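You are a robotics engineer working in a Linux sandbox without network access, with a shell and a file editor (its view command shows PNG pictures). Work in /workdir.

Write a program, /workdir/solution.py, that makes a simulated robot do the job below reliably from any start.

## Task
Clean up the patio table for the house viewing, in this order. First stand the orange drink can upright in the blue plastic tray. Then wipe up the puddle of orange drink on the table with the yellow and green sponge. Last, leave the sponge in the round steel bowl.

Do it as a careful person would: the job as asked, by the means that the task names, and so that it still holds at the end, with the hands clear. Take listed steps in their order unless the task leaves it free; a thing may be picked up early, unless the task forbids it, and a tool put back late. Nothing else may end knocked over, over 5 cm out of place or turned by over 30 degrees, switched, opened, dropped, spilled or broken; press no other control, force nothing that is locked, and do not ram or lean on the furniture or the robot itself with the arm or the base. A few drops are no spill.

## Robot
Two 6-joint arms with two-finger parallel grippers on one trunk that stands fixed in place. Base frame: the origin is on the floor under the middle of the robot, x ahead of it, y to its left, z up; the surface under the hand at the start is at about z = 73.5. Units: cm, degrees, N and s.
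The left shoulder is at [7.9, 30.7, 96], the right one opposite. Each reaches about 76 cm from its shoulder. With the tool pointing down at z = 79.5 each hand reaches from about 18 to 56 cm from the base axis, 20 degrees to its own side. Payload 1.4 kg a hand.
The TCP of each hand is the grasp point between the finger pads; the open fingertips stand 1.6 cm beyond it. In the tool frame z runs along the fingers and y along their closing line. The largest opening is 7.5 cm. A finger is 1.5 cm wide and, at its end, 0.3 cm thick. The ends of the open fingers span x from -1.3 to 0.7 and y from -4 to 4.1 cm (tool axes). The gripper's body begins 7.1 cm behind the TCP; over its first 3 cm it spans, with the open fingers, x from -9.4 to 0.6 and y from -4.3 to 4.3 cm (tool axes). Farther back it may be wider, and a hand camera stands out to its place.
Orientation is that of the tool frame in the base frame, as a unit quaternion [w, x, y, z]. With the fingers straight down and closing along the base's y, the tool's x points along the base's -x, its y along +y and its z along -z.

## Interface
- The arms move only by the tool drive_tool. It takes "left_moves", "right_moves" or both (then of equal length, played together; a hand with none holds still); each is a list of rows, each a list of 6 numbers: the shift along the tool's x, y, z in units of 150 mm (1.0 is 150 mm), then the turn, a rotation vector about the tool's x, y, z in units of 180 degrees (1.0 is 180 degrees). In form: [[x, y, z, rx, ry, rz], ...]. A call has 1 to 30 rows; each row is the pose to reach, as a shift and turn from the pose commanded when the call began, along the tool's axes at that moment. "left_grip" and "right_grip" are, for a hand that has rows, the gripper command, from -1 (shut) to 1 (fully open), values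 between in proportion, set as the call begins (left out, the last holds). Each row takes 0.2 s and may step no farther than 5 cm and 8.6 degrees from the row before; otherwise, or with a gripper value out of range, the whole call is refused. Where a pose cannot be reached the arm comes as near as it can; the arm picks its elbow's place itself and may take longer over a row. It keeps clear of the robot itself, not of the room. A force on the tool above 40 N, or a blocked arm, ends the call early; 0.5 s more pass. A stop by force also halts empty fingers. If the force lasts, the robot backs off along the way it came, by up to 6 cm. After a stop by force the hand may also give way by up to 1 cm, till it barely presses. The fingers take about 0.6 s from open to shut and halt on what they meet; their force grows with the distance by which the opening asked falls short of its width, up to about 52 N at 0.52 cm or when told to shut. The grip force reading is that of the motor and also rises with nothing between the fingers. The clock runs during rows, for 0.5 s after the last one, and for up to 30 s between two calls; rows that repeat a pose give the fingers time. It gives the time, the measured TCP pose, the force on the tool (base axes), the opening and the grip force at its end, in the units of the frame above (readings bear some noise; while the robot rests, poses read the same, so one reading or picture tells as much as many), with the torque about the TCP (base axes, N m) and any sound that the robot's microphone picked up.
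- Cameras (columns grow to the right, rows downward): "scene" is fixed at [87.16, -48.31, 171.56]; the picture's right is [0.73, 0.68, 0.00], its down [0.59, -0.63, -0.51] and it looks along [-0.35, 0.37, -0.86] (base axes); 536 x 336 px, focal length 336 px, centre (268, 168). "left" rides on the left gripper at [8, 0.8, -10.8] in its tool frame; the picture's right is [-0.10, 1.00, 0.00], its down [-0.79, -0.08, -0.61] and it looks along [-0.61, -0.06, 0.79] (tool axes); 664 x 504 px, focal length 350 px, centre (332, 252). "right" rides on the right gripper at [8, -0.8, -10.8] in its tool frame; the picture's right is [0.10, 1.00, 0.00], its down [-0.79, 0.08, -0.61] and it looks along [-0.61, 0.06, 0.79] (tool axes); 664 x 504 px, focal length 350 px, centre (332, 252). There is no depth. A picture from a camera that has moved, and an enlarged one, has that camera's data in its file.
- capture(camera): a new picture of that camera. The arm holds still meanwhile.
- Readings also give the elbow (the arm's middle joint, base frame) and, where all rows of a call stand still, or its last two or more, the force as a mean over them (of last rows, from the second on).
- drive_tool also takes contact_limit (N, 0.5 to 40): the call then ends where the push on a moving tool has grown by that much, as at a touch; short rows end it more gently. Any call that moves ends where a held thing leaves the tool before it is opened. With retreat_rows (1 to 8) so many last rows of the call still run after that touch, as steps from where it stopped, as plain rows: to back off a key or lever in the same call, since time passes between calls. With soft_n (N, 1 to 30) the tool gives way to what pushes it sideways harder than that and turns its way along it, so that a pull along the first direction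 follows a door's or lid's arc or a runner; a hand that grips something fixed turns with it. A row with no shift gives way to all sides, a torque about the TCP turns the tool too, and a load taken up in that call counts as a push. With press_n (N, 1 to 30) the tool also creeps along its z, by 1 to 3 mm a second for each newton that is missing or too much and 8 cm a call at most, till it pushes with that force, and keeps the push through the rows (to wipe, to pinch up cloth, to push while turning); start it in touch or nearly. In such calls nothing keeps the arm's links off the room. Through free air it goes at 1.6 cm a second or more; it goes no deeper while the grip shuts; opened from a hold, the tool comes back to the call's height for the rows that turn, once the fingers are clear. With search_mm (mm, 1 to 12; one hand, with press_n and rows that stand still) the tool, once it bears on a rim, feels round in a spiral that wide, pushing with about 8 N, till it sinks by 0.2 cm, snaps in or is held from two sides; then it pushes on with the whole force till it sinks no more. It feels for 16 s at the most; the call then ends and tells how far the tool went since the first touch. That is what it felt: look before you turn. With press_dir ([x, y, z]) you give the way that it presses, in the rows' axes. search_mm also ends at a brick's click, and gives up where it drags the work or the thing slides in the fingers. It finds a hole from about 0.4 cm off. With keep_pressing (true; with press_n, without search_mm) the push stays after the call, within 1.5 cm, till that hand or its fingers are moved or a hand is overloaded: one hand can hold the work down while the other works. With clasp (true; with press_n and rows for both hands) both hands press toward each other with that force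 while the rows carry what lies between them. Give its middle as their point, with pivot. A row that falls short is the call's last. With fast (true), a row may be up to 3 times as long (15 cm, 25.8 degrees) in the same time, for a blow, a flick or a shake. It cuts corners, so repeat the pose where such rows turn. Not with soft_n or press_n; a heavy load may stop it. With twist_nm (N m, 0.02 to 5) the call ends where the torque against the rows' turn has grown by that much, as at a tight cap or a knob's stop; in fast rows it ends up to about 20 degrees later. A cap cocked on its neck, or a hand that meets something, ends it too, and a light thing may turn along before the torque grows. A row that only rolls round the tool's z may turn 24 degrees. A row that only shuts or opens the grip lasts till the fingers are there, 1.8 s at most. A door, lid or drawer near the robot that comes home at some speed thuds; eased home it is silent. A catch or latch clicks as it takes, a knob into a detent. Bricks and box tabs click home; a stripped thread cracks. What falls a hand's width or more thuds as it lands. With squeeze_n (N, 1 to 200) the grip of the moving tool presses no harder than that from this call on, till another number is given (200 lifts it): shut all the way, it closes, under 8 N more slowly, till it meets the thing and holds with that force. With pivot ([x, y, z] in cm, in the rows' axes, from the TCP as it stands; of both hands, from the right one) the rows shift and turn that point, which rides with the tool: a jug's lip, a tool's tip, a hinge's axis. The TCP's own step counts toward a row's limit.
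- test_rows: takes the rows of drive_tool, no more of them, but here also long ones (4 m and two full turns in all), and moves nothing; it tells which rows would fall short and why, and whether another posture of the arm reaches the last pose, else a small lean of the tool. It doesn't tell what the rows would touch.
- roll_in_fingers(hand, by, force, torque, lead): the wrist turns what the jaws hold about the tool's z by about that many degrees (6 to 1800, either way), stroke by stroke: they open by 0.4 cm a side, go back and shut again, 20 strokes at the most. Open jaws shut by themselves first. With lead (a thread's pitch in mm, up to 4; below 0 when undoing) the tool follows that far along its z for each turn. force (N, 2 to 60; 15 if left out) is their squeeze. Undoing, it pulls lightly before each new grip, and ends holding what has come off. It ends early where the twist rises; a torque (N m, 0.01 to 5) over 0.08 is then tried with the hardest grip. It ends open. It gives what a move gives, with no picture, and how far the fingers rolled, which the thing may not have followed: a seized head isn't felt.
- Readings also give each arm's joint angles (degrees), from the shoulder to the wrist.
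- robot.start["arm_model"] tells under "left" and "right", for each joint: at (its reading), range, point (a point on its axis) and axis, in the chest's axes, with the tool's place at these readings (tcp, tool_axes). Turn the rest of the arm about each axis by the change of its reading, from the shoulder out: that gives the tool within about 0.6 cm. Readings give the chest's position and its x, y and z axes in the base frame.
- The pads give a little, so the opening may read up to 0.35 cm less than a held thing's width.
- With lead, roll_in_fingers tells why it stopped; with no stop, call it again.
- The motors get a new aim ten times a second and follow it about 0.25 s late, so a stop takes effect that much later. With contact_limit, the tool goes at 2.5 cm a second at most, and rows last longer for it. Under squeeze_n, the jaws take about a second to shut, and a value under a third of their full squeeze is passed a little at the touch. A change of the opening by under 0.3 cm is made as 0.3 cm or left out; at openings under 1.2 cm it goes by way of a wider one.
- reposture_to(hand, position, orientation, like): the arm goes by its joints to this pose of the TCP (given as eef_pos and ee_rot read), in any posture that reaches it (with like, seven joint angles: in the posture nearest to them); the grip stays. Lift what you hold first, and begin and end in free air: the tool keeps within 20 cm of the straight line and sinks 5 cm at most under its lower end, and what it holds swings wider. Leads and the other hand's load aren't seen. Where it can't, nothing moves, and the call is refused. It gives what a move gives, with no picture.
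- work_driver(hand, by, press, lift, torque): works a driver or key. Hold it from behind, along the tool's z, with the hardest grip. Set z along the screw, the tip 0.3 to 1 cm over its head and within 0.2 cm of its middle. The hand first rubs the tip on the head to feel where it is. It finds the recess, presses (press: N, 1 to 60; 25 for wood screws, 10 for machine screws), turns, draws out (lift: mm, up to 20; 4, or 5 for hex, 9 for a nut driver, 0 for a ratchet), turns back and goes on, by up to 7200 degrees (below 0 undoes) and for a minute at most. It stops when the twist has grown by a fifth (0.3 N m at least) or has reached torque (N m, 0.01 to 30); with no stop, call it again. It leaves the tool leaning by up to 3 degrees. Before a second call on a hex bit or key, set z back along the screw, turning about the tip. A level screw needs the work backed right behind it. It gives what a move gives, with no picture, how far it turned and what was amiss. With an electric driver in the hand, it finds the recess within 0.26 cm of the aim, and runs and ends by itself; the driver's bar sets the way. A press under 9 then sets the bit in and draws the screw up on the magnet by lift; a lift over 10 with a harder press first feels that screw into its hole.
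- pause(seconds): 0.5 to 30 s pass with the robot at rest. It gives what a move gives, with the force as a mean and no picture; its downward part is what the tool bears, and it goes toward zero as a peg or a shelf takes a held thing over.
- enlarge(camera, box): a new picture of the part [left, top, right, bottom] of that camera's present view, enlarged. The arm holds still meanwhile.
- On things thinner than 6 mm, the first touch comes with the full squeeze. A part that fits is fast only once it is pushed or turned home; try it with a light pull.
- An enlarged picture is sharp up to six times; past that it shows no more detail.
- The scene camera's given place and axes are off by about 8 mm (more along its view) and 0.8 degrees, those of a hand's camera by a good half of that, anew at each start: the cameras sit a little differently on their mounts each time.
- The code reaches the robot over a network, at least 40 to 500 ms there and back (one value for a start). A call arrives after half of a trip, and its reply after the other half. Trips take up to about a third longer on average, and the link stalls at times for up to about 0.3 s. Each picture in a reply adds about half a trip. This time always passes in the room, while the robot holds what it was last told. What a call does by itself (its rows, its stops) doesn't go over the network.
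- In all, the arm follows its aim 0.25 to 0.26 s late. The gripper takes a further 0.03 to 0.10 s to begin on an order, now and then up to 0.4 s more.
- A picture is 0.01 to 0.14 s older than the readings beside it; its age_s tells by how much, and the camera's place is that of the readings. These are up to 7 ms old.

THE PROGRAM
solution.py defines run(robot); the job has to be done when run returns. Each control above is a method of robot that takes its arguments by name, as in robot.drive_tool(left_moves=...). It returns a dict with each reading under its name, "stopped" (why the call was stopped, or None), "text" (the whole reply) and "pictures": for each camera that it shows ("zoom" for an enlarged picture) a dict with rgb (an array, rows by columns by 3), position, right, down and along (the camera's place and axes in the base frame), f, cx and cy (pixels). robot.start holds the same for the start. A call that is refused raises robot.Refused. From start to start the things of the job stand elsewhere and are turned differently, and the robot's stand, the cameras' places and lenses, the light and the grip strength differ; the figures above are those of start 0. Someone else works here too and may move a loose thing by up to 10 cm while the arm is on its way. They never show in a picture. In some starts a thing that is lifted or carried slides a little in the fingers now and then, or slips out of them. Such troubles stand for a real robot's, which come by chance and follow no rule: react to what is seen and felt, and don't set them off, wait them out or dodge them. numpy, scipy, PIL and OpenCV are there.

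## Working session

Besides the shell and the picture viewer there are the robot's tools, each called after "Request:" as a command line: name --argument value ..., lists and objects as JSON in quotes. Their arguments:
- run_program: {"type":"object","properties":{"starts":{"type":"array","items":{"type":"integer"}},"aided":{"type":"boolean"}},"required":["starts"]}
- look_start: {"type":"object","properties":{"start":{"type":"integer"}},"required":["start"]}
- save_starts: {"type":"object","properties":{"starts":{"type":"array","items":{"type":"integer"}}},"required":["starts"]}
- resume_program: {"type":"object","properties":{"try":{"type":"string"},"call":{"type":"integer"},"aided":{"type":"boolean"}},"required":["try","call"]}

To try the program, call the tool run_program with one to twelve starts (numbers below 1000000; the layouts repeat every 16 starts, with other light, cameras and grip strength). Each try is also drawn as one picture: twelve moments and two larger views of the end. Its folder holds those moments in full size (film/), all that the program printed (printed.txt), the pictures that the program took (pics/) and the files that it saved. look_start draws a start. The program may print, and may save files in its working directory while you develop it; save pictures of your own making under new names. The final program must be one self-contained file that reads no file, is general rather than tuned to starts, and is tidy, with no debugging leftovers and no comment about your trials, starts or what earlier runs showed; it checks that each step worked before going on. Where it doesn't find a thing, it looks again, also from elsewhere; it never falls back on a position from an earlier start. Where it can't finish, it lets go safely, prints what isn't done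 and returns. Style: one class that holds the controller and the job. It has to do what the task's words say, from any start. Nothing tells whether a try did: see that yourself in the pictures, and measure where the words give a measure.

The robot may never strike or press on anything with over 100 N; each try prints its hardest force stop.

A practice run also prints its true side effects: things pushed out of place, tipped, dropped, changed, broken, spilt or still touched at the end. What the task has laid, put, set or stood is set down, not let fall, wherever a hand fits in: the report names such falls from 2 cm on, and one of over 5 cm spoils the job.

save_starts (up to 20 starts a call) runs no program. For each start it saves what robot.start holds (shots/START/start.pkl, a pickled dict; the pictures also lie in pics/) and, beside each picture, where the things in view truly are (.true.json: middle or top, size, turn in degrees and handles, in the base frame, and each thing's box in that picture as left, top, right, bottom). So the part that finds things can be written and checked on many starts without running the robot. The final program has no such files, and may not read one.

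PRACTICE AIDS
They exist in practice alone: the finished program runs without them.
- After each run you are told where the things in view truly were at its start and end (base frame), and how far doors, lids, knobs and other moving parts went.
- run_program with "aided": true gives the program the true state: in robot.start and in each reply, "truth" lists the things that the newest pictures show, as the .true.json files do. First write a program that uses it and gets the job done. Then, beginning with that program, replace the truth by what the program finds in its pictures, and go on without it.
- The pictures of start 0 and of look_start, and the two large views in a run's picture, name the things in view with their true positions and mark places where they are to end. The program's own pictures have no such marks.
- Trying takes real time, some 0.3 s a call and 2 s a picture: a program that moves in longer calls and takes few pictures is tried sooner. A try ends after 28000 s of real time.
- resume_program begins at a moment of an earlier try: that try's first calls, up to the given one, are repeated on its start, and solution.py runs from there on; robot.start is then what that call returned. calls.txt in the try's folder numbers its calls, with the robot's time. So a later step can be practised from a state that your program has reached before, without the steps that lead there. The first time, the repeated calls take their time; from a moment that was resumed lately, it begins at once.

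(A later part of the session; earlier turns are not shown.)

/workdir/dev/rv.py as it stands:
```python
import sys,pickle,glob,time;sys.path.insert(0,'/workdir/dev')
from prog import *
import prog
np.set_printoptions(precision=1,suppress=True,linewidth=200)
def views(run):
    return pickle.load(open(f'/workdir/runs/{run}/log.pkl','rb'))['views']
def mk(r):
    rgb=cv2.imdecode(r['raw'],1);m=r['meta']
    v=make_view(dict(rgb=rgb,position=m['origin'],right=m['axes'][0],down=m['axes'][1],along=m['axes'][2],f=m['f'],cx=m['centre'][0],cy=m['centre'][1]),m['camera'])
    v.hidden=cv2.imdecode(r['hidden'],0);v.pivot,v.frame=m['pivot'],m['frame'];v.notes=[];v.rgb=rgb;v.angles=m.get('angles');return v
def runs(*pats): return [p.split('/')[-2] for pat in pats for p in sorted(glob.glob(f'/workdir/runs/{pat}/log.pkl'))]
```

```bash
cd /workdir; sed -n 330,650p src/job.py
```

```text
        arm, slot = self.arms[view.camera], SLOTS[view.camera][8:]
        view.angles = joints(view.camera, view.pivot, view.frame)
        self.cov[slot, slot] += JOINT_DRIFT ** 2 * min(1.5, np.linalg.norm(view.angles - arm.looked_from) / 50)
        arm.looked_from = view.angles

    def look(self, camera, things=tuple(POSTURES), around=None):
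        """Take a picture and bring the things' places up to date. The view returned lists what it showed."""
        view = self.view(camera, around)
        view.found = set()
        for thing in things:
            slot, last, match = SLOTS[thing], self.known.get(thing), None
            self.cov[slot, slot] += np.array([0.1, 0.1, 0.3]) ** 2
            for kind in sorted(self.postures[thing], key=lambda kind: kind != last) * (not self.holder(thing)):
                if not match or match.moved or match.score < 1.15:
                    match = max(match, sighting(view, kind, self.state, self.cov, last), key=lambda fit: fit.score if fit else 0)
            if match:
                self.state[slot[2]] = match.yaw
                if match.moved:
                    self.state, self.cov = loosened(self.state, self.cov, thing, match.state[slot])
                self.state, self.cov = adjust(self.state, self.cov, view, match.edges, match.state, (4, 2, 1.5))
                self.known[thing] = match.kind
                view.found.add(thing)
            if match and match.kind == "fallen can":
                self.lid = self.lid * (not match.moved) + (match.score - 0.85) * lid_vote(corrected(view, self.state), self.state[slot])
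                self.state[slot[2]] += 180 * (self.lid @ heading(self.state[slot[2]]) < 0)
        self.doubted -= view.found
        return view

    def overviews(self):
        """Cameras in turn, each moved to where it sees a new part of the table."""
        yield "scene"
        for swing, pitch, reach in (WATCHING, (35, 0, 24), (0, 25, 34), (48, 25, 36), (20, 30, 46), (-15, 10, 28)):
            for hand in HANDS:
                if not self.arms[hand].held:
                    self.rest(hand, swing, pitch, reach)
                    yield hand
                    if swing > 25:
                        self.rest(hand)

    def require(self, *things):
        """Look for those things whose place is in doubt, from one place after another, till each has been seen."""
        cameras = enumerate(self.overviews())
        while missing := self.doubted.intersection(things):
            count, camera = next(cameras, (None, None))
            if not camera:
                raise RuntimeError(f"cannot find the {' or the '.join(sorted(missing))}")
            if count == 1:
                self.known = {thing: kind for thing, kind in self.known.items() if thing not in missing}
            self.look(camera)

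    def wet_spots(self, view, middle, reach):
        """Orange patches on the table in a view, the can and the sponge apart, and the points that it could see."""
        seen = corrected(view, self.state)
        for kind in self.known.values():
            seen.hidden = seen.hidden | stencil(view, outline_of(view, kind, 0, self.state), 3)
        return wet_patches(seen, middle, reach)

    def note_puddle(self, view):
        """Keep the fullest sight of the puddle so far."""
        for patch in self.wet_spots(view, [58, 0], 42)[0] if "can" not in self.doubted else ():
            compact = len(patch) / 16 > 0.6 * area(hull_of(patch[:, :2])) and np.ptp(patch, axis=0).max() < 25
            if compact and len(patch) > (200 if self.puddle is None else 0.85 * len(self.puddle)):
                self.puddle = self.wet = patch

    def survey(self):
        """Find all the things and the puddle. The table is taken to reach as far as they do."""
        self.withdraw()
        for count, camera in enumerate(self.overviews()):
            self.note_puddle(self.look(camera))
            if count >= 2 and not self.doubted and self.puddle is not None:
                self.ground = hull_of(np.vstack([self.puddle, *map(self.body, self.known)])[:, :2])
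                return
        raise RuntimeError(f"cannot find the {' or the '.join(sorted(self.doubted) or ['puddle'])}")

    def close_in(self, hand, thing, pose_for):
        """Go to the pose that pose_for gives and look, till the thing is where that pose took it to be."""
        for _ in range(4):
            expected = self.place(thing).copy()
            self.travel(hand, *pose_for())
            self.settle(hand)
            if thing not in self.look(hand, [thing]).found:
                raise RuntimeError(f"the {thing} is not where it was")
            shift = self.shift_since(thing, expected)
            if shift < 1.5:
                return
            if shift > 4:
                break
        raise RuntimeError(f"the {thing} has been moved")

    def inspect(self, hand, middle, pitch, back, up):
        """Look from a pose in which a hand's camera has a place on the table before the fingertips."""
        middle, obstacles = np.r_[middle[:2], TABLE], self.obstacles()
        for more, swerve in itertools.product((*range(0, 25, 4), -8, -16, -24), SWERVES):
            yaw = bearing(hand, middle) + swerve
            pose = middle - (back + more / 2) * heading(yaw) + up * UP, tool_axes(yaw, pitch + more)
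            if self.fits(hand, *pose, obstacles, margin=2):
                self.travel(hand, *pose)
                break
        return self.look(hand)

    def approach(self, hand, thing, *vantage):
        """Make sure from near that a thing is about where, and as, the plan for it has it."""
        place, kind = self.place(thing).copy(), self.known[thing]
        if thing not in self.inspect(hand, place, *vantage).found:
            raise RuntimeError(f"the {thing} is not where it was")
        if self.known[thing] != kind or self.shift_since(thing, place) > 5:
            raise RuntimeError(f"the {thing} has been moved")

    # ------------------------------------------------------------ the can

    @staticmethod
    def can_height(pitch):
        """How high to take the can for the camera to clear the table."""
        return max(7.6, 3.25 - tool_axes(0, pitch)[2] @ BODY_BALLS[-1, :3])

    def can_grasp(self, hand, pitch, pose):
        """The grasp on the standing can at this pitch that swerves least, as (tcp, axes), or None."""
        tcp, obstacles = placed(self.can_height(pitch) * UP, pose), self.obstacles(but=["can"])
        for swerve in SWERVES:
            rot = tool_axes(bearing(hand, tcp) + swerve, pitch)
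            if all(self.fits(hand, tcp + shift, rot, obstacles, margin=1.2) for shift in (0, -6.5 * rot[:, 2], 4 * UP)):
                return tcp, rot
        return None

    def can_landing(self, hand, pitch, height=None):
        """The pose that stands the can most safely in the tray, as (risk, tcp, axes). The risk is infinite if there is none."""
        obstacles, height = self.obstacles(but=["can"]), height or self.can_height(pitch)
        for risk, length, width, tilt, swerve, stretch in LANDINGS:
            foot = placed(np.array([length, width, TRAY_FLOOR]), self.place("tray"))
            yaw, lean = bearing(hand, foot) + swerve, math.radians(tilt)
            tcp = foot + (height * math.cos(lean) + 2.7 * math.sin(lean)) * UP - height * math.sin(lean) * heading(yaw)
            if np.linalg.norm((tcp - BASES[hand])[:2]) < 44 + 33 * math.sin(math.radians(pitch + tilt)):
                rot = tool_axes(yaw, pitch + tilt)
                if all(self.reaches(hand, tcp + up * UP, rot, stretch) for up in (0, 8)) and self.intrusion(tcp, rot, obstacles, margin=0.8) <= 0:
                    return risk, tcp, rot
        return math.inf, None, None

    def plan_can(self, hands=HANDS):
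        """The hand and the pitch that serve best both for taking the can and for standing it in the tray."""
        best = (math.inf, None, None)
        for pitch, hand in itertools.product(PITCHES["can"], hands):
            cost = abs(pitch - 40) / 12 + self.staleness("can", hand, pitch)
            grasp = cost < best[0] and self.can_grasp(hand, pitch, self.place("can"))
            if grasp:
                cost += abs(joints(hand, *grasp)[4]) / 25 + min(self.can_landing(hand, pitch)[0], 25)
                best = min(best, (cost, hand, pitch))
        if best[1] is None:
            raise RuntimeError("the can cannot be reached")
        return best[1:]

    def seize_can(self, hand, pitch, find):
        """Close in on the grasp that find gives, and take the can."""
        def grasp(back):
            found = find()
            if not found:
                raise RuntimeError("the can has no room round it")
            return found[0] - back * found[1][:, 2], found[1]

        self.close_in(hand, "can", lambda: grasp(6.5))
        self.slide(hand, *grasp(5))
        self.settle(hand, 0.6, 0.25)
        self.slide(hand, *grasp(0), pace=1.0)
        self.settle(hand, 0.6)
        self.take(hand, "can", pitch)
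        return hand

    def pick_can(self):
        hand, pitch = self.plan_can()
        self.tried.append(("can", hand, pitch))
        self.rest(OTHER[hand], *WATCHING)
        if self.can_landing(hand, pitch)[0] < math.inf:
            self.inspect(hand, self.place("tray"), 38, 14, 20)
        self.approach(hand, "can", 30, 8, 17)
        self.approach(hand, "can", 35, 4.5, 14)
        hand, pitch = self.plan_can([hand])
        return self.seize_can(hand, pitch, lambda: self.can_grasp(hand, pitch, self.place("can")))

    def can_hold(self, hand, hold, kind, pose):
        """One of the holds on the can as it stands or lies at a pose, as (tcp, axes), or None."""
        lean, obstacles = math.radians(hold[0]), self.obstacles(but=["can"])
        if kind == "can":
            middle, axis = placed(5.75 * UP, pose), UP
            sides = [-heading(bearing(hand, pose) + 1.6 * swerve) for swerve in SWERVES]
        else:
            middle, axis = placed(3.3 * UP, pose), heading(pose[2])
            sides = [turn(0.4 * swerve * axis) @ UP for swerve in SWERVES]
        for side in sides:
            along, across = -math.cos(lean) * side - math.sin(lean) * axis, hold[1] * np.cross(side, axis)
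            tcp, rot = middle + axis + 0.4 * side, np.c_[np.cross(across, along), across, along]
            if (tcp[2] + FINGER_BALLS[:, :3] @ rot[2] - FINGER_BALLS[:, 3]).min() > TABLE + 0.4 and all(
                    self.fits(hand, tcp + shift, rot, obstacles, margin=0.4, fingers=not self.over_tray(pose))
                    for shift in (0, -6.5 * along, 4 * UP)):
                return tcp, rot
        return None

    def standing_place(self, hand, hold, near):
        """Where this hold can stand the fallen can up, as (tcp, axes, posture), or None."""
        for spot in self.free_spots("can", 5.5, near) if hold[0] > 20 else ():
            found = self.can_hold(hand, hold, "can", spot)
            if found and any(self.can_grasp(taker, 45, spot) for taker in HANDS):
                return *found, "can"
        return None

    def better_place(self, hand, hold, near):
        """A standing place for the fallen can, or else a place to lay it for a hold that has one, or None."""
        if standing := self.standing_place(hand, hold, near):
            return standing
        takers = [taker for taker in itertools.product(HANDS, HOLDS[:4]) if self.standing_place(*taker, near)]
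        for spot, yaw in itertools.product(self.free_spots("can", 7.5, near)[:60:2], range(0, 360, 30)):
            pose = np.r_[spot[:2], yaw]
            found = self.can_hold(hand, hold, "fallen can", pose)
            if found and any(all(self.can_hold(*taker, "fallen can", pose + error) for error in ([2, 0, 15], [-2, 0, -15]))
                             for taker in takers):
                return *found, "fallen can"
        return None

    def pick_fallen_can(self):
        self.approach(self.nearer_hand("can"), "can", 15, 6, 17)
        pose = self.place("can")
        for hold, hand in sorted(itertools.product(HOLDS, HANDS), key=lambda way: self.staleness("can", way[1], way[0])):
            if all(self.can_hold(hand, hold, "fallen can", pose + error) for error in ([0.7, 0, 5], [-0.7, 0, -5])):
                self.refuge = self.better_place(hand, hold, pose)
                if self.refuge:
                    self.tried.append(("can", hand, hold))
                    self.rest(OTHER[hand], *WATCHING)
                    return self.seize_can(hand, hold, lambda: self.can_hold(hand, hold, "fallen can", self.place("can")))
        raise RuntimeError("the fallen can cannot be reached")

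    def check_seat(self, hand):
        """If the can has slid in the fingers, take it anew; where it can't be put down for that, allow for the slide."""
        held = self.arms[hand].held
        down = -held.origin[1][2]
        drop, tilt = slippage(held.view, self.view(hand), held.points, down)
        print('      SEAT', round(drop, 1), tilt)  # DEBUG
        if drop + abs(tilt) / 12 > 1:
            risk = self.can_landing(hand, held.pitch, held.height)[0]
            held.points, held.height, held.view = held.points + drop * down, held.height + drop, self.view(hand)
            self.regrip(hand, lambda taker, pitch: self.can_landing(taker, pitch)[0] < risk + 1)

    def hover_over(self, hand, thing, landing):
        """Carry the held thing to above its landing in the tray or bowl, checked with the other cameras. Gives the landing."""
        def carry(until):
            risk, tcp, rot = landing()
            if risk == math.inf:
                raise RuntimeError(f"the {thing} is out of reach")
            self.travel(hand, tcp + CARRY_HEIGHT * UP, rot, pace=CARRY_PACE, until=until)
            return tcp, rot

        for _ in range(4):
            if self.holder("can"):
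                carry(until="rise")
                self.check_seat(hand)
                self.look("scene", [thing])
            expected, pose = self.place(thing).copy(), carry(until="above")
            for camera in ("scene", OTHER[hand]):
                self.look(camera, [thing])
            if self.shift_since(thing, expected) < 1.5:
                return pose
        raise RuntimeError(f"the {thing} has been moved")

    def stand_can_in_tray(self):
        hand = self.holder("can")
        if not hand:
            self.require("tray", "can")
            if self.can_is_in_tray():
                return
            hand = self.pick_can() if self.known["can"] == "can" else self.pick_fallen_can()
        held = self.arms[hand].held
        if held.kind == "fallen can":
            self.put_down(hand, *self.refuge)
            raise RuntimeError("the fallen can has been put down for a better grip")
        risk = self.can_landing(hand, held.pitch, held.height)[0]
        if risk > 8:
            self.regrip(hand, lambda taker, pitch: self.can_landing(taker, pitch)[0] < min(risk - 5, 15))
        if self.set_down(hand, *self.hover_over(hand, "tray", lambda: self.can_landing(hand, held.pitch, held.height))) > 3.5:
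            raise RuntimeError("the can came down on the tray's rim")
        self.let_go(hand)
        tcp, rot = self.aimed(hand)
        self.slide(hand, tcp - 7 * rot[:, 2] + UP, rot)
        self.inspect(hand, self.place("can"), 30, 10, 20)
        self.require("can")
        if not self.can_is_in_tray():
            raise RuntimeError("the can does not stand in the tray")

    def over_tray(self, point):
        return outside(hull_of(placed(slab(18, 12, 1, 0), self.place("tray"))[:, :2]), point[:2]) < 0

    def can_is_in_tray(self):
        return self.known["can"] == "can" and self.over_tray(self.place("can"))

    # ------------------------------------------------------------ the sponge

    @staticmethod
    def sponge_height(pitch):
        return 1.1 + 1.6 * math.cos(math.radians(pitch))

    def sponge_grasp(self, hand, pitch, pose):
        """The grasp across the sponge's width at this pitch, as (tcp, axes), or None."""
        tcp, obstacles = placed(self.sponge_height(pitch) * UP, pose), self.obstacles(but=["sponge"])
        radial = bearing(hand, tcp)
        swerve = (pose[2] - radial + 90) % 180 - 90
        for yaw in (radial + swerve, radial + swerve - math.copysign(180, swerve)):
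            rot = tool_axes(yaw, pitch)
            if all(self.fits(hand, tcp - back * rot[:, 2], rot, obstacles) for back in (0, 9)):
                return tcp, rot
        return None

    def sponge_drag(self, hand, pitch):
        """The shortest pull with the fingertips that brings the sponge within grasp, as (first tcp, last tcp, axes), or None.

        They press on it behind its middle, where it doesn't tip.
        """
        pose, obstacles, size = self.place("sponge"), self.obstacles(but=["sponge"]), SHAPES[self.known["sponge"]][0].max(0)
        radial, sides = bearing(hand, pose), np.array([heading(pose[2]), heading(pose[2] + 90)])
        for length, swerve in itertools.product(range(6, 31, 3), SWERVES):
            way = -heading(radial + swerve)
            shifts = np.linspace(0, length, 1 + length // 3)[:, None] * way
            swept = np.vstack([self.body("sponge")[:20] + shift for shift in shifts[1:]])
            if any(outside(footprint, swept[:, :2]).min() < 1 for footprint, _ in obstacles):
                continue
            if not all(self.sponge_grasp(hand, pitch, pose + (length - short) * way) for short in (0, 2.5)):
```

```bash
cd /workdir; sed -n 650,940p src/job.py; cat dev/debug.py
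```

```text
            if not all(self.sponge_grasp(hand, pitch, pose + (length - short) * way) for short in (0, 2.5)):
                continue
            touch = placed((size[2] - 0.15) * UP, pose) - ((sides @ way) * [0.6, 0.42 * size[1]]) @ sides
            for roll, lean in itertools.product((0, 80, -80), range(20, 75, 5)):
                rot = tool_axes(radial, lean, roll)
                path = touch - rot @ [0.6, 0, 1.8] + shifts
                if all(self.reaches(hand, tcp + 2 * UP, rot) and self.fits(hand, tcp - UP, rot, obstacles, margin=0.6) for tcp in path):
                    return path[0], path[-1], rot
        return None

    def strokes(self, hand, pitch, spots):
        """Overlapping sideways strokes over the spots, as (share covered, axes, ends of each stroke)."""
        obstacles, height = self.obstacles(but=["sponge"]), self.sponge_height(pitch)
        sponge = SimpleNamespace(points=(SHAPES["sponge"][0] - height * UP) @ tool_axes(0, pitch))
        best = (0, None, [])
        for swerve in SWERVES:
            yaw = bearing(hand, spots.mean(0)) + swerve
            forward, sideways, rot = heading(yaw), heading(yaw + 90), tool_axes(yaw, pitch)
            u, v = spots @ forward, spots @ sideways
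            spare = max(0, np.ptp(u) - 5)
            covered, ends = np.zeros(len(spots), bool), []
            for lane in (u.min() + u.max()) / 2 + np.linspace(-spare / 2, spare / 2, 1 + math.ceil(spare / 4)):
                under = abs(u - lane) < 4
                if not under.any():
                    continue
                marks = np.arange(v[under].min() - 2, v[under].max() + 2.5)
                stops = [lane * forward + mark * sideways + (TABLE + height) * UP for mark in marks]
                free = [self.fits(hand, stop, rot, obstacles, held=sponge, margin=0.8) for stop in stops]
                run = max((list(group) for ok, group in itertools.groupby(range(len(free)), free.__getitem__) if ok), key=len, default=[])
                if len(run) >= 2:
                    covered |= under & (v > marks[run[0]] - 2) & (v < marks[run[-1]] + 2)
                    ends.append((stops[run[0]], stops[run[-1]]))
            if covered.mean() > best[0]:
                best = covered.mean(), rot, ends
            if covered.all():
                break
        return best

    def bowl_landing(self, hand, pitch):
        """The pose that lays the sponge in the bowl, as (risk, tcp, axes). The risk is infinite if there is none."""
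        middle = placed(np.zeros(3), self.place("bowl"))
        others, everything = self.obstacles(but=["bowl", "sponge"]), self.obstacles(but=["sponge"])
        for tilt, short, swerve in itertools.product((0, -8, 8, -16, 16, 24, 32), (0, 1), SWERVES):
            yaw = bearing(hand, middle) + swerve
            height = BOWL_FLOOR + self.sponge_height(pitch) + 4 * abs(math.sin(math.radians(tilt)))
            tcp, rot = middle - short * heading(yaw) + height * UP, tool_axes(yaw, pitch + tilt)
            clear = self.fits(hand, tcp, rot, others) and self.intrusion(tcp, rot, everything, margin=0.5, fingers=False) <= 0
            if clear and self.reaches(hand, tcp + 8 * UP, rot):
                return abs(tilt) / 16, tcp, rot
        return math.inf, None, None

    def plan_sponge(self, spots, hands=HANDS):
        """The hand and the pitch that serve best for taking the sponge, wiping the spots and reaching the bowl."""
        best = (math.inf, None, None)
        for pitch, hand in itertools.product(PITCHES["sponge"], hands):
            cost = pitch / 20 + self.staleness("sponge", hand, pitch)
            if cost < best[0]:
                cost += min(self.bowl_landing(hand, pitch)[0], 6)
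            if cost < best[0] and not self.sponge_grasp(hand, pitch, self.place("sponge")):
                drag = self.sponge_drag(hand, pitch)
                cost += 1.7 + np.linalg.norm(drag[1] - drag[0]) / 15 + abs(drag[2][2, 1]) if drag else math.inf
            if cost < best[0] and spots is not None:
                cost += 40 * (1 - self.strokes(hand, pitch, spots)[0])
            if cost < best[0]:
                best = cost, hand, pitch
        if best[1] is None:
            raise RuntimeError("the sponge cannot be reached")
        return best[1:]

    def drag_sponge(self, hand, pitch):
        """Press on the sponge and draw it nearer."""
        def drag():
            found = self.sponge_drag(hand, pitch)
            if not found:
                raise RuntimeError("the sponge cannot be drawn nearer")
            return found

        def above():
            start, _, rot = drag()
            return start - 7 * rot[:, 2] + UP, rot

        self.close_in(hand, "sponge", above)
        start, end, rot = drag()
        self.set_fingers(hand, 2.5 if abs(rot[2, 1]) < 0.1 else 0.3)
        self.slide(hand, start + 2 * UP, rot)
        self.settle(hand)
        self.slide(hand, start - 0.4 * UP, rot, pace=0.6, push=-DRAGGING_FORCE * UP)
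        length = np.linalg.norm(end - start)
        for tcp in np.linspace(start, end, 2 + int(length / 6))[1:]:
            self.slide(hand, tcp - 0.4 * UP, rot, pace=1.0, push=DRAGGING_FORCE * (0.6 * (end - start) / length - UP))
            if self.tool(hand)[0][2] < tcp[2] - 1.5:
                break
        self.state[SLOTS["sponge"][:2]] += (self.tool(hand)[0] - start)[:2]
        self.cov[SLOTS["sponge"], SLOTS["sponge"]] += np.array([4, 4, 30]) ** 2
        self.slide(hand, tcp + 4 * UP, rot)
        self.set_fingers(hand, 7.5)

    def pick_sponge(self, spots):
        self.require("sponge", "bowl")
        hand, pitch = self.plan_sponge(spots)
        self.tried.append(("sponge", hand, pitch))
        self.rest(OTHER[hand], *WATCHING)
        if spots is self.puddle:
            self.note_puddle(self.inspect(hand, spots.mean(0), 5, 3, 20))
            spots = self.puddle
        self.approach(hand, "sponge", 15, 8, 18)
        for _ in range(4):
            hand, pitch = self.plan_sponge(spots, [hand])
            if self.sponge_grasp(hand, pitch, self.place("sponge")):
                break
            self.drag_sponge(hand, pitch)
            if "sponge" not in self.inspect(hand, self.place("sponge"), 15, 8, 18).found:
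                raise RuntimeError("the sponge is not where it was drawn to")

        def grasp(back):
            found = self.sponge_grasp(hand, pitch, self.place("sponge"))
            if not found:
                raise RuntimeError("the sponge is out of reach")
            return found[0] - back * found[1][:, 2], found[1]

        self.close_in(hand, "sponge", lambda: grasp(9))
        for _ in range(3):
            self.slide(hand, *grasp(3.6))
            self.settle(hand)
            self.look(hand, ["sponge"])
            self.slide(hand, *grasp(3.3))
            self.settle(hand, 0.6, 0.2)
            self.slide(hand, *grasp(0), pace=1.0)
            self.settle(hand)
            self.look(hand, ["sponge"])
            tcp, rot = self.tool(hand)
            if abs((placed(2.5 * UP, self.place("sponge")) - tcp) @ rot[:, 1]) < 0.45:
                break
        self.take(hand, "sponge", pitch)
        return hand

    def wipe(self, hand, spots):
        """Rub the sponge over the spots, to and fro. Tells whether it could reach any."""
        share, rot, strokes = self.strokes(hand, self.arms[hand].held.pitch, spots)
        if share < 0.5:
            self.regrip(hand, lambda taker, pitch: self.strokes(taker, pitch, spots)[0] > share + 0.3)
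        if not strokes:
            return False
        self.travel(hand, strokes[0][0] + CARRY_HEIGHT * UP, rot, pace=2.0)
        self.settle(hand, 0.6)
        self.slide(hand, strokes[0][0], rot, pace=1.0)
        at = strokes[0][0]
        for stop in [stop for first, last in strokes for stop in (first, last, first)]:
            way = (stop - at) / max(np.linalg.norm(stop - at), 1)
            self.slide(hand, stop - 0.4 * UP, rot, push=WIPING_FORCE * (0.5 * way - UP))
            at = stop
        self.slide(hand, at + CARRY_HEIGHT * UP, rot)
        return True

    def step_aside(self, hand, spots):
        """Hold the sponge just above that free part of the table where the arm hides these spots least."""
        held, obstacles = self.arms[hand].held, self.obstacles()
        line_of_sight = cKDTree(np.linspace(spots.mean(0), self.robot.start["pictures"]["scene"]["position"], 50))
        poses = [(spot + (held.height + CARRY_HEIGHT) * UP, tool_axes(bearing(hand, spot), held.pitch))
                 for spot in self.free_spots("sponge", 5, spots.mean(0))]
        poses = [pose for pose in poses if self.fits(hand, *pose, obstacles, held=held)]

        def clearance(pose):
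            return min(15, line_of_sight.query([pose[0], *arm_pose(hand, joints(hand, *pose))[2]])[0].min())

        self.travel(hand, *max(poses, key=clearance, default=(held.origin[0] + CARRY_HEIGHT * UP, held.origin[1])), pace=2.0)

    def remains(self, hand):
        """The wet spots that the cameras see where the puddle was."""
        middle, outline = self.puddle.mean(0), hull_of(self.puddle[:, :2])
        spots, unseen = [np.zeros((0, 3))], self.puddle
        self.rest(OTHER[hand], *WATCHING)
        for _ in range(3):
            self.step_aside(hand, unseen)
            for camera in ("scene", OTHER[hand]):
                view = self.look(camera, ["tray", "can", "bowl"], middle + ring(16, 0) if camera == "scene" else None)
                patches, shown = self.wet_spots(view, middle, 16)
                spots += [patch for patch in patches if outside(outline, patch[:, :2]).min() < 4]
                if len(shown) and len(unseen):
                    unseen = unseen[cKDTree(shown).query(unseen)[0] > 0.5]
            if len(unseen) < 0.02 * len(self.puddle):
                break
        return np.vstack(spots)

    def wipe_puddle(self):
        self.postures["can"] = ["can"]
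        hand = self.holder("sponge") or self.pick_sponge(self.wet)
        for count in range(4):
            if not self.wipe(hand, self.wet):
                break
            left = self.remains(hand)
            if len(left) <= 10 * count:
                return
            self.wet = left
        print("Not done: some of the puddle is left.")

    def sponge_is_in_bowl(self, hand):
        """Whether a look into the bowl from above shows enough of the sponge's colours."""
        view = corrected(self.inspect(hand, self.place("bowl"), 5, 4, 22), self.state)
        middle = placed((BOWL_FLOOR + 3) * UP, self.place("bowl"))
        cells = np.stack(np.meshgrid(*[np.arange(-7, 7, 0.25)] * 2, 0), -1).reshape(-1, 3)
        pixels = project(view, middle + cells[np.linalg.norm(cells, axis=1) < 7])
        return (sample(colour_masks(view, "sponge")[0], pixels) * visible(view, pixels)).sum() / 16 > 10

    def leave_sponge_in_bowl(self):
        self.require("bowl")
        hand = self.holder("sponge")
        if not hand:
            if self.sponge_is_in_bowl(self.nearer_hand("bowl")):
                return
            hand = self.pick_sponge(None)
        held = self.arms[hand].held
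        if self.bowl_landing(hand, held.pitch)[0] == math.inf:
            self.regrip(hand, lambda taker, pitch: self.bowl_landing(taker, pitch)[0] < math.inf)
        if self.set_down(hand, *self.hover_over(hand, "bowl", lambda: self.bowl_landing(hand, held.pitch))) > 2.5:
            raise RuntimeError("the sponge came down on the bowl's rim")
        self.let_go(hand)
        tcp, rot = self.aimed(hand)
        self.slide(hand, tcp - 2 * rot[:, 2] + 6 * UP, rot)
        if not self.sponge_is_in_bowl(hand):
            raise RuntimeError("the sponge is not in the bowl")

    # ------------------------------------------------------------ the whole

    def holder(self, thing):
        return next((hand for hand, arm in self.arms.items() if arm.held and arm.held.thing == thing), None)

    def nearer_hand(self, thing):
        return min(HANDS, key=lambda hand: np.linalg.norm(BASES[hand][:2] - self.place(thing)[:2]))

    def staleness(self, thing, hand, pitch):
        """What it costs to repeat a way of taking a thing that has gone wrong before."""
        pitches = [tried[2] for tried in self.tried if tried[:2] == (thing, hand)]
        return sum(0.5 + (earlier == pitch) for earlier in pitches[2:])

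    def recover(self):
        """After a mishap: back off, keeping what is still held, and find the things and the free hands' errors anew."""
        for hand, arm in self.arms.items():
            if not (arm.held and self.gripping(hand)) and (arm.held or self.reading[hand + "_grip_width"] < 7.3):
                self.let_go(hand)
            tcp, rot = self.aimed(hand)
            if tcp[2] < TABLE + 16:
                self.slide(hand, tcp + (CARRY_HEIGHT * UP if arm.held else 2 * UP - 7 * rot[:, 2]), rot)
        self.doubted = set(POSTURES)
        for hand, arm in self.arms.items():
            if not arm.held:
                self.rest(hand)
                self.state, self.cov = loosened(self.state, self.cov, hand, 0)
        for camera in itertools.islice(self.overviews(), 3):
            self.look(camera)

    def attempt(self, action):
        try:
            action()
            return True
        except (RuntimeError, self.robot.Refused) as mishap:
            print(f"{action.__name__.replace('_', ' ')}: {mishap}")
            return False

    def put_back(self):
        """Set down whatever is still held where it was taken from."""
        for hand, arm in self.arms.items():
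            if arm.held:
                tcp, rot = arm.held.origin
                self.put_down(hand, np.r_[tcp[:2], TABLE + arm.held.height], rot)

    def withdraw(self):
        for hand in HANDS:
            self.rest(hand)

    def run(self):
        steps = [self.survey, self.stand_can_in_tray, self.wipe_puddle, self.leave_sponge_in_bowl]
        while steps:
            for _ in range(14):
                if self.attempt(steps[0]):
                    break
                self.attempt(self.recover)
            else:
                print("Not done: " + ", ".join(step.__name__.replace("_", " ") for step in steps) + ".")
                self.attempt(self.put_back)
                break
            steps.pop(0)
        self.attempt(self.withdraw)


def run(robot):
    TableClearer(robot).run()


# ======== development wrapper ========
import sys, pickle, time, traceback
np.set_printoptions(precision=1, suppress=True, linewidth=220)
_NAMES = {'drink can': 'can', 'blue plastic tray': 'tray', 'sponge': 'sponge', 'dog bowl': 'bowl'}
class _Spy:
    def __init__(s, r): s.r = r; s.start = r.start; s.Refused = r.Refused; s.log = [('start', {}, r.start)]; s.truth = {}; s.n = 0; s.upd(r.start)
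    def upd(s, o):
        for t in o.get('truth', []):
            k = _NAMES.get(t['name'])
            if k:
                yaw = t.get('yaw', 0)
                if 'corners' in t:
                    c = np.array(t['corners'])[:, :2]; a, b = c[1] - c[0], c[2] - c[1]; d = a if np.linalg.norm(a) > np.linalg.norm(b) else b; yaw = np.degrees(np.arctan2(d[1], d[0]))
                new = np.array([*t['centre'][:2], yaw, t['centre'][2], t.get('tilt', 0)])
                s.truth[k] = new
    def __getattr__(s, name):
        def f(**k):
            s.n += 1; o = getattr(s.r, name)(**k); s.upd(o)
            s.log.append((name, k, {a: b for a, b in o.items() if a != 'pictures'}))
            for c, p in o.get('pictures', {}).items(): s.last_pic = p
            ex = [l for l in o['text'].split('\n') if name not in ('capture', 'enlarge') and not l.startswith(('t:', 'left_', 'right_', 'chest', 'left joints', 'right joints'))]
            if ex: print('      !!', s.n, ex)
            return o
        return f
class _Dbg(TableClearer):
    def send(s, hand, poses, **k):
        try: super().send(hand, poses, **k)
        finally:
            o = s.reading; a = s.arms[hand]; m = s.measured(hand); g = arm_pose(hand, a.aim)
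            who = '/'.join(f.name for f in traceback.extract_stack()[-6:-1] if f.name not in ('follow', 'send', 'attempt', 'run', '<lambda>'))[-48:]
            tr = s.robot.truth.get(a.held.thing) if a.held else s.robot.truth.get('sponge') if 'drag' in who else None
            print(f'{s.robot.n:3d} t{o["t"]:.0f} {hand[0]} {who}', 'at', s.tool(hand)[0], 'err', m[0] - g[0], 'dq', joints(hand, *m) - a.aim, 'g', o[hand + '_grip_width'], o[hand + '_grasp_force'], 'Fz', o[hand + '_ft_force'][2], *(('held', tr[[0, 1, 3]] - s.tool(hand)[0], tr[4]) if tr is not None else ()))
    def look(s, camera, *a, **k):
        before = (s.state.copy(), s.cov.copy(), dict(s.known)); t = time.process_time()
        v = super().look(camera, *a, **k)
        print(f'{s.robot.n:3d} LOOK {camera} {time.process_time()-t:.1f}s', *[f'{s.known[k]}:{s.place(k)}' + (f'e{(s.place(k) - s.robot.truth[k][:3])[:2]}' if k in s.robot.truth else '') for k in sorted(v.found)], 'cam', s.state[SLOTS[camera]])
        if camera in HANDS:
            for k in v.found & {'can', 'sponge'}:
                tcp, rot = s.tool(camera); a, b = corrected(v, before[0]), None; t0, r0 = arm_pose(camera, v.angles + before[0][SLOTS[camera]][8:])[:2]
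                h = (2.6 if k == 'sponge' else tcp[2] - TABLE) * UP
                if np.linalg.norm((s.place(k) - tcp)[:2]) < 9 and tcp[2] < 88: print('      REL', k, 'before', ((placed(h, before[0][SLOTS[k]]) - t0) @ r0).round(2).tolist(), 'after', ((placed(h, s.place(k)) - tcp) @ rot).round(2).tolist(), 'radial', round(abs(rot[:, 1] @ heading(bearing(camera, tcp))), 1))
        best = {}
        for n in v.notes:
            k = n.split()[0]; sc = float(n.split('sc')[1].split()[0])
            if k not in best or sc > best[k][0]: best[k] = sc, n
        print('        ', ' | '.join(b[1] for b in best.values()))
        im = np.ascontiguousarray(np.asarray(s.robot.last_pic['rgb'])).copy(); raw = cv2.imencode('.png', im)[1]
        im[(cv2.morphologyEx(v.hidden, cv2.MORPH_GRADIENT, np.ones((2, 2))) > 0)] = (255, 0, 0)
        for th, k in s.known.items():
            for part in range(len(SHAPES[k])): cv2.polylines(im, [np.clip(outline_of(v, k, part, s.state), -9999, 9999).astype(np.int32)], True, (0, 255, 0) if th in v.found else (255, 0, 255), 1)
        cv2.imwrite(f'v{s.robot.n:03d}_{camera}.jpg', im[..., ::-1])
        s.views.append(dict(n=s.robot.n, raw=raw, before=before, after=(s.state.copy(), dict(s.known)), truth=dict(s.robot.truth), hidden=cv2.imencode('.png', v.hidden)[1], puddle=s.puddle, meta={a: b for a, b in vars(v).items() if a not in ('hsv', 'log', 'hidden', 'orange', 'paint')}))
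        return v
    def wet_spots(s, view, middle, reach):
        r = super().wet_spots(view, middle, reach); print('      WET', [(round(len(p) / 16, 1), p.mean(0)[:2]) for p in r[0]][:8]); return r
    def note_puddle(s, view):
        super().note_puddle(view); print('      PUD', None if s.puddle is None else len(s.puddle) // 16)
def _wrap(name):
    def f(s, *a, **k):
        t = time.process_time(); r = getattr(TableClearer, name)(s, *a, **k); print('   PLAN', name, r, f'{time.process_time()-t:.1f}s'); return r
    setattr(_Dbg, name, f)
for _n in ('plan_can', 'plan_sponge', 'set_down'): _wrap(_n)
def _topple(job, spy):
    job.survey()
    for _ in range(4):
        if job.attempt(job.pick_can): break
        job.attempt(job.recover)
    hand = job.holder('can'); held = job.arms[hand].held; rng = np.random.default_rng(int(abs(spy.start['left_eef_pos'][0]) * 1000))
    goal = (job.place('tray') + job.tool(hand)[0]) / 2 + rng.normal(0, 4, 3); tcp0, rot0 = job.tool(hand)
    for spot, az in itertools.product(job.free_spots('can', 6, goal), rng.uniform(0, 360, 4)):
        if any(outside(f, (spot + 11 * heading(az))[:2]) < 3 for f, _ in job.obstacles()) or (spot + 12 * heading(az))[0] < 38: continue
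        lean = turn(38 * heading(az + 90)); rot = lean @ tool_axes(bearing(hand, spot), held.pitch); tcp = spot + lean @ (held.height * UP) + 2.4 * UP
        if job.fits(hand, tcp, rot, job.obstacles()) and job.fits(hand, tcp - 8 * rot[:, 2] + 3 * UP, rot, job.obstacles()): break
    job.travel(hand, tcp + UP, rot, pace=2.0); job.slide(hand, tcp, rot, push=-3 * UP); job.let_go(hand); job.slide(hand, tcp - 8 * rot[:, 2] + 5 * UP, rot)
    job.reading = spy.pause(seconds=3); spy.az = az; print('TOPPLED', hand, spot[:2], 'az', round(az))
    job.recover(); print('TRUTH', spy.truth['can'])
def _views(job, spy):
    for hand in HANDS:
        job.known['can'] = 'fallen can'; job.state, job.cov = loosened(job.state, job.cov, 'can', [*spy.truth['can'][:2], spy.az]); job.cov[6:9, 6:9] = np.diag([2, 2, 400])
        for v in ((15, 6, 19), (5, 0, 14)): job.attempt(lambda: job.inspect(hand, job.place('can'), *v))
        job.rest(hand)
def _shot(job, spy, hand, tag):
    held, job.arms[hand].held = job.arms[hand].held, None
    v = job.view(hand); job.arms[hand].held = held
    job.views.append(dict(n=spy.n, tag=tag, raw=cv2.imencode('.png', np.asarray(spy.last_pic['rgb']))[1], state=job.state.copy(), tool=job.tool(hand), truth=dict(spy.truth), hidden=cv2.imencode('.png', v.hidden)[1], held=held and dict(vars(held)), meta={a: b for a, b in vars(v).items() if a not in ('hsv', 'log', 'hidden', 'orange', 'paint')}))
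    cv2.imwrite(f's{spy.n:03d}_{tag}.jpg', np.asarray(spy.last_pic['rgb'])[..., ::-1])
def _seat(job, spy):
    job.survey(); rng = np.random.default_rng(int(abs(spy.start['left_eef_pos'][0]) * 1000)); slide = job.slide; first = [1]
    def hooked(hand, *a, **k):
        if job.arms[hand].held and first: first.pop(); _shot(job, spy, hand, 'ref')
        slide(hand, *a, **k)
    job.slide = hooked
    for _ in range(4):
        if job.attempt(job.pick_can): break
        job.attempt(job.recover)
    hand = job.holder('can'); held = job.arms[hand].held; _shot(job, spy, hand, 'lift'); tcp, rot = held.origin
    job.slide(hand, tcp + 6 * UP, turn([0, 0, 25]) @ rot); _shot(job, spy, hand, 'turned')
    for d, a in ((0.7, 0), (1.5, rng.uniform(-8, 8)), (2.8, rng.uniform(-8, 8))):
        job.set_down(hand, tcp, rot); job.let_go(hand); tcp, rot = held.origin[0] + d * UP, held.origin[1] @ turn([0, a, 0])
        job.slide(hand, tcp, rot); job.settle(hand, 0.3); job.set_fingers(hand, 0, 35); job.send(hand, [job.arms[hand].command] * 2)
        print('SEAT', held.pitch, d, round(a, 1), (job.tool(hand)[0] - held.origin[0]).round(2), turn_between(held.origin[1], job.tool(hand)[1]).round(1))
        job.arms[hand].held = held; job.slide(hand, tcp + 2.5 * UP, turn([0, 0, rng.uniform(-20, 20)]) @ rot, pace=0.8); _shot(job, spy, hand, f'd{d}')
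    job.set_down(hand, tcp, rot); job.let_go(hand)
def _dropper(job, spy, relift):
    travel = job.travel; rng = np.random.default_rng(int(abs(spy.start['left_eef_pos'][0]) * 1000)); todo = [1]
    def hooked(hand, tcp, rot, **k):
        if not (todo and job.holder('can') and k.get('until') == 'above' and any(f.name == 'hover_over' for f in traceback.extract_stack())): return travel(hand, tcp, rot, **k)
        todo.pop(); path = job.route(hand, tcp, rot, **k); share = 1 if relift else rng.uniform(0.2, 0.85); n = max(1, int(share * len(path))); job.follow(hand, path[:n])
        t = job.tool(hand)[0]; print('DROP at', round(share, 2), t, 'gap to rim', outside(hull_of(job.body('tray')[:, :2]), t[:2]).round(1), 'foot', (t[2] - TABLE - job.arms[hand].held.height).round(1))
        job.reading = spy.drive_tool(**{hand + '_moves': [[0] * 6] * 3, hand + '_grip': 6.9 / 3.75 - 1})
        if relift:
            held = job.arms[hand].held; job.let_go(hand); job.reading = spy.pause(seconds=2); job.look('scene'); print('TRUTH', spy.truth['can'])
            t = np.r_[spy.truth['can'][:2], tcp[2] - CARRY_HEIGHT]; job.slide(hand, t + 6 * UP, rot); job.settle(hand, 0.5, 0.2); job.slide(hand, t, rot, pace=0.8); job.settle(hand)
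            job.take(hand, 'can', held.pitch); job.set_down(hand, t, rot); job.let_go(hand); job.slide(hand, t - 7 * rot[:, 2] + UP, rot); raise KeyError
        job.reading = spy.pause(seconds=0.5); raise RuntimeError('dropped')
    job.travel = hooked
def _slip(job, spy):
    job.survey(); rng = np.random.default_rng(int(abs(spy.start['left_eef_pos'][0]) * 1000)); sf = job.set_fingers; ask = [0]; home = job.place('can').copy()
    job.set_fingers = lambda hand, w, sq=None: sf(hand, ask[0] if w == 0 else w, sq)
    job.tried = type('L', (list,), dict(append=lambda s, x: 0))()
    def cycle():
        job.require('can')
        if job.known['can'] != 'can':
            hand = job.pick_fallen_can(); job.put_down(hand, *job.refuge); raise RuntimeError('righted')
        hand = job.nearer_hand('can'); job.rest(OTHER[hand]); job.approach(hand, 'can', 30, 8, 17)
        pitch = next((p for p in (70, 60, 50, 40) if job.can_grasp(hand, p, job.place('can'))), 30); h = rng.choice([2.5, 6.0]); spy.v = (ask[0], pitch, h)
        job.seize_can(hand, pitch, lambda: job.can_grasp(hand, pitch, job.place('can'))); held = job.arms[hand].held
        ok = [g for s in job.free_spots('can', 7, home)[:14] if (g := job.can_grasp(hand, pitch, s))] or [held.origin]
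        print('HELD', spy.v, job.reading[hand + '_grip_width'], job.reading[hand + '_grasp_force'])
        for _ in range(3):
            t = job.tool(hand)[0]; g = max([ok[i] for i in rng.integers(len(ok), size=3)], key=lambda g: np.linalg.norm((g[0] - t)[:2])); job.slide(hand, g[0] + h * UP, g[1], pace=1.3)
        job.put_down(hand, *ok[0])
    for n in range(12):
        ask[0] = (0, 5.75)[n % 2]; spy.v = None
        try: cycle()
        except RuntimeError as e:
            hand = job.holder('can')
            if hand and spy.v:
                t = job.tool(hand)[0]; job.reading = spy.pause(seconds=1); job.look('scene'); print('SLIP', spy.v, 'z', round(t[2], 1), 'tilt', spy.truth['can'][4], 'rel', spy.truth['can'][:2] - t[:2], 'g', job.reading[hand + '_grip_width'], str(e)[-60:-40])
            else: print('x', str(e)[:40])
            job.attempt(job.recover)
            if 'cannot' in str(e): break
def run(robot):
    out = sys.stdout; sys.stdout = open('out.txt', 'w', buffering=1); spy = _Spy(robot); job = _Dbg(spy); job.views = []
    try:
        if MODE == 'sponge': job.survey(); job.attempt(lambda: job.pick_sponge(job.puddle))
        elif MODE == 'slip': _slip(job, spy)
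        elif MODE == 'seat': _seat(job, spy)
        elif MODE in ('drop', 'relift'):
            _dropper(job, spy, MODE == 'relift'); job.wipe_puddle = job.leave_sponge_in_bowl = lambda: None; job.run()
        elif MODE == 'dropsee':
            _dropper(job, spy, False); job.survey()
            for _ in range(4):
                job.attempt(job.stand_can_in_tray); job.attempt(job.recover)
                if 'DROP' in open('out.txt').read(): break
            print('TRUTH', spy.truth['can'], job.known.get('can'), job.place('can'), job.doubted)
        elif MODE == 'fall': _topple(job, spy); _views(job, spy)
        elif MODE == 'right': _topple(job, spy); job.survey = job.wipe_puddle = job.leave_sponge_in_bowl = lambda: None; job.run()
        elif MODE == 'can': job.wipe_puddle = job.leave_sponge_in_bowl = lambda: None; job.run()
        else: job.run()
    except Exception: traceback.print_exc(file=sys.stdout)
    finally:
        pickle.dump(dict(log=spy.log[1:], views=job.views), open('log.pkl', 'wb')); sys.stdout.close(); sys.stdout = out
        print(''.join(l for l in open('out.txt') if l[0] not in ' 0123456789').replace('stand can in tray: ', '').replace('; the commanded pose is now the measured one', '')[-400:], end='')
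```

```bash
cd /workdir; cat dev/o.sh; cat dev/rep.py | head -60; grep -n -i "moved\|LOOK" runs/032_start12/out.txt | cut -c1-260 | head -40
```

```text
#!/bin/bash
# usage: o.sh run from to  -> compact log lines between call numbers
awk -v a=${2:-0} -v b=${3:-9999} '{ if ($1 ~ /^[0-9]+$/) n=$1; if (n>=a && n<=b) print }' runs/$1/out.txt | grep -v '^         [a-z]* m' | sed -E 's/ dq \[[^]]*\]//; s/ Fz [-0-9.]+//; s/ +/ /g; s/\[ /[/g; s/ \]/]/g; s/array//g; s/(stand_can_in_tray|wipe_puddle|leave_sponge_in_bowl)\///' | cut -c1-${W:-200}
# replay logged views through the present filter: rep.py [-v] patterns
from rv import *
from multiprocessing import Pool
from kin0 import load
Z={'can':79.3,'tray':76.2,'bowl':76.2,'sponge':75.1}
START=load(0)
class R(TableClearer):
    def view(s,camera,around=None):
        v=mk(s.rec)
        if camera in HANDS: s.drift(v)
        return v
def one(run,cb=None):
    j=R(SimpleNamespace(start=START));rows=[];prev=None
    for r in views(run):
        j.rec=r;T=r['truth'];cam=r['meta']['camera']
        for k in POSTURES:
            sl=SLOTS[k]
            if k not in r['before'][2]: j.known.pop(k,None)
            elif prev is not None and np.linalg.norm((r['before'][0]-prev)[sl][:2])>1:
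                j.state,j.cov=loosened(j.state,j.cov,k,r['before'][0][sl]);j.cov[sl,sl]=[2,2,100];j.known[k]=k
        prev=r['after'][0];held=[k for k in POSTURES if k not in r['after'][1] and r['n']>12]
        was=set(j.known);before=j.state.copy(),j.cov.copy();t=time.process_time()
        v=j.look(cam,[k for k in POSTURES if k not in held]);dt=time.process_time()-t
        for k in POSTURES:
            if k not in T or k in held: continue
            normal=T[k][4]<5 and -.4<T[k][3]-Z[k]<.5;s=j.state.copy();s[SLOTS[k]]=T[k][:3]
            o=outline_of(v,k,0,s);P=placed(4*UP,T[k]);cv=corrected(v,s);d=np.linalg.norm(cv.origin-P)
            shown=(stencil(v,o)>v.hidden).sum()/(area(o)+1)*((P-cv.origin)@cv.axes[2]>3)*in_range(cv,P)
            notes=[n for n in v.notes if n.split()[0].endswith(k)];best=max(notes,key=lambda n:float(n.split('sc')[1].split()[0]),default='')
            rows.append(dict(run=run,n=r['n'],cam=cam,k=k,found=k in v.found,shown=shown,d=d,err=(j.place(k)-T[k][:3])[:2],normal=normal,note=best,known=k in was,dt=dt,odd=j.known.get(k,k)!=k))
        if cb: cb(j,r,v,before)
    return rows
if __name__=='__main__':
    cv2.setNumThreads(1);pats=[a for a in sys.argv[1:] if a[0]!='-']
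    with Pool(2) as p: rows=sum(p.map(one,runs(*pats),1),[])
    pickle.dump(rows,open('/tmp/rows.pkl','wb'))
    for k in POSTURES:
        for name,f in (('scene',lambda r:r['cam']=='scene'),('far',lambda r:r['cam']!='scene' and r['d']>24),('near',lambda r:r['cam']!='scene' and r['d']<=24)):
            a=[r for r in rows if r['k']==k and f(r) and r['normal'] and r['shown']>.6];g=[r for r in a if r['found']]
            if g:
                e=np.array([r['err'] for r in g]);st=[float(r['note'].split('st')[1].split()[0]) for r in g];sc=[float(r['note'].split('sc')[1].split()[0]) for r in g]
                print(f'{k:6s} {name:5s} {len(g)}/{len(a)} err mean',e.mean(0).round(2).tolist(),'p50,90,100',np.percentile(np.hypot(*e.T),[50,90,100]),'strain',np.percentile(st,[50,90,100]),'score',np.percentile(sc,[5,50]).round(2).tolist())
    print('odd',sum(r['found'] and r['odd'] for r in rows if not r['normal']),'of',sum(r['shown']>.6 for r in rows if not r['normal']))
    print('time',np.percentile([r['dt'] for r in rows],[50,100]))
    bad=[r for r in rows if (r['found'] and (np.hypot(*r['err'])>3.6 and r['n']>8 or r['odd']==r['normal'])) or (not r['found'] and r['normal'] and r['shown']>.6 and r['d']<36)]
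    for r in bad[:(60 if '-v' in sys.argv else 14)]: print('FALSE' if r['found'] else 'miss',r['run'],r['n'],r['cam'],r['k'],f"d{r['d']:.0f} sh{r['shown']:.1f}",r['err'],r['note'])
    print(len(bad),'bad')
3:  5 LOOK scene 0.5s bowl:[ 37.  -26.5  -7.7]e[ 0.  -0.5] sponge:[ 53.5 -22.4 123.6]e[-0.  -0.8] cam [ 0.3 -0.2 -0.   0.  -0.   0.7 -0.8  0.3]
7:  7 LOOK left 2.1s bowl:[ 36.3 -25.7 -15.3]e[-0.7  0.3] can:[51.3 16.6 18.6]e[ 0.2 -0.5] sponge:[ 52.7 -21.4 124.2]e[-0.8  0.2] cam [ 0.1  0.1  0.  -0.   0.  -0.   0.6  0.4 -0.   0.3 -0.2  0.5 -0.8  1.5]
12:  9 LOOK right 1.8s bowl:[ 36.1 -25.6   1. ]e[-0.9  0.4] can:[50.9 16.8 33.1]e[-0.2 -0.3] sponge:[ 52.3 -21.5 123.2]e[-1.2  0.1] tray:[ 74.2  14.5 169. ]e[-0.9 -0.6] cam [-0.1  0.1  0.1 -0.  -0.   0.   1.   1.1 -0.6  0.7  0.9  2.1 -0.5  2. ]
18: 11 LOOK left 0.4s tray:[ 74.5  14.7 169.8]e[-0.6 -0.4] cam [ 0.2  0.   0.   0.   0.  -0.   0.6 -0.3 -0.1 -0.5  0.4  1.5 -1.1  1.5]
21: 13 LOOK left 1.1s can:[50.8 16.8 47.6]e[-0.3 -0.3] sponge:[ 52.5 -21.5 123.4]e[-1.   0.1] tray:[ 74.4  14.7 169.7]e[-0.7 -0.4] cam [ 0.2 -0.  -0.   0.   0.  -0.1  1.3 -0.2  0.2 -0.9  0.4  1.6 -1.1  1.6]
24: 15 LOOK left 1.3s can:[48.8  7.1 47.9]e[-0.6 -0.2] tray:[ 74.3  14.7 169.9]e[-0.8 -0.4] cam [ 0.3 -0.  -0.   0.   0.  -0.1  1.4 -0.3  0.3 -1.3  0.6  1.9 -1.2  1.5]
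26:stand can in tray: the can has been moved
30: 19 LOOK scene 0.3s bowl:[ 36.4 -25.7   1.5]e[-0.6  0.3] sponge:[ 52.8 -21.5 123.8]e[-0.7  0.1] tray:[ 74.2  15.  170.3]e[-0.9 -0.1] cam [ 0.4 -0.   0.3 -0.4  0.3  1.  -0.3  0.4]
33: 21 LOOK left 1.3s bowl:[ 36.5 -25.8   1.6]e[-0.5  0.2] can:[48.9  7.2 48.8]e[-0.5 -0.1] sponge:[ 52.7 -21.4 124. ]e[-0.8  0.2] tray:[ 74.2  14.9 170.1]e[-0.9 -0.2] cam [ 0.1 -0.   0.   0.   0.  -0.   0.3 -1.5  0.1 -0.5  0.1  1.4 -0.9  1. ]
36: 23 LOOK right 1.7s bowl:[ 36.2 -25.7   0.6]e[-0.8  0.3] can:[48.9  7.2 44.6]e[-0.5 -0.1] sponge:[ 52.4 -21.4 123.6]e[-1.1  0.2] tray:[ 74.   15.2 170. ]e[-1.1  0.1] cam [-0.1  0.2  0.1 -0.  -0.   0.  -0.6  0.2 -0.5  1.   0.6  2.  -0.5  1.6]
40: 25 LOOK left 0.2s tray:[ 74.2  15.1 170.2]e[-0.9 -0. ] cam [ 0.1 -0.   0.   0.   0.  -0.1  0.1 -1.3  0.1 -0.8  0.5  2.  -1.   1.5]
43: 27 LOOK left 0.6s can:[48.9  7.2 41. ]e[-0.5 -0.1] sponge:[ 52.5 -21.4 123.9]e[-1.   0.2] tray:[ 74.1  15.  170.3]e[-1.  -0.1] cam [ 0.2 -0.1  0.   0.   0.  -0.1  0.5 -1.5  0.1 -1.   0.5  2.1 -0.5  1.2]
46: 29 LOOK left 0.7s can:[48.8  7.3 78.3]e[-0.6 -0. ] sponge:[ 52.6 -21.4 123.9]e[-0.9  0.2] tray:[ 74.1  15.  170.3]e[-1.  -0.1] cam [ 0.1 -0.   0.   0.   0.  -0.2  0.3 -1.4  0.2 -1.2  0.9  1.8 -0.5  1.1]
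52: 32 LOOK left 0.2s can:[48.8  7.3 74.3]e[-0.6  0. ] cam [ 0.2  0.   0.   0.   0.  -0.2  0.3 -1.4  0.1 -1.2  1.   1.8 -0.7  1.1]
62: 41 LOOK scene 0.1s tray:[ 74.   15.  170.4]e[-1.1 -0.1] cam [ 0.3 -0.   0.3 -0.5  0.4  1.  -0.1  0.7]
65: 43 LOOK scene 0.1s tray:[ 74.   15.1 170.3]e[-1.1 -0. ] cam [ 0.4 -0.   0.2 -0.5  0.3  1.   0.   0.8]
67: 44 LOOK right 0.7s tray:[ 74.   15.2 170.1]e[-1.1  0.1] cam [-0.1  0.2  0.1 -0.  -0.   0.  -0.8  0.3 -0.3  1.2  0.5  2.  -0.6  1.7]
77: 52 LOOK left 0.6s can:[ 72.2  15.6 -18.2]e[-0.5 -0.1] tray:[ 74.1  15.  170.3]e[-1.  -0.1] cam [ 0.1 -0.   0.   0.   0.  -0.2  0.5 -1.3  0.4 -0.9  1.2  1.5 -1.3  1.1]
```

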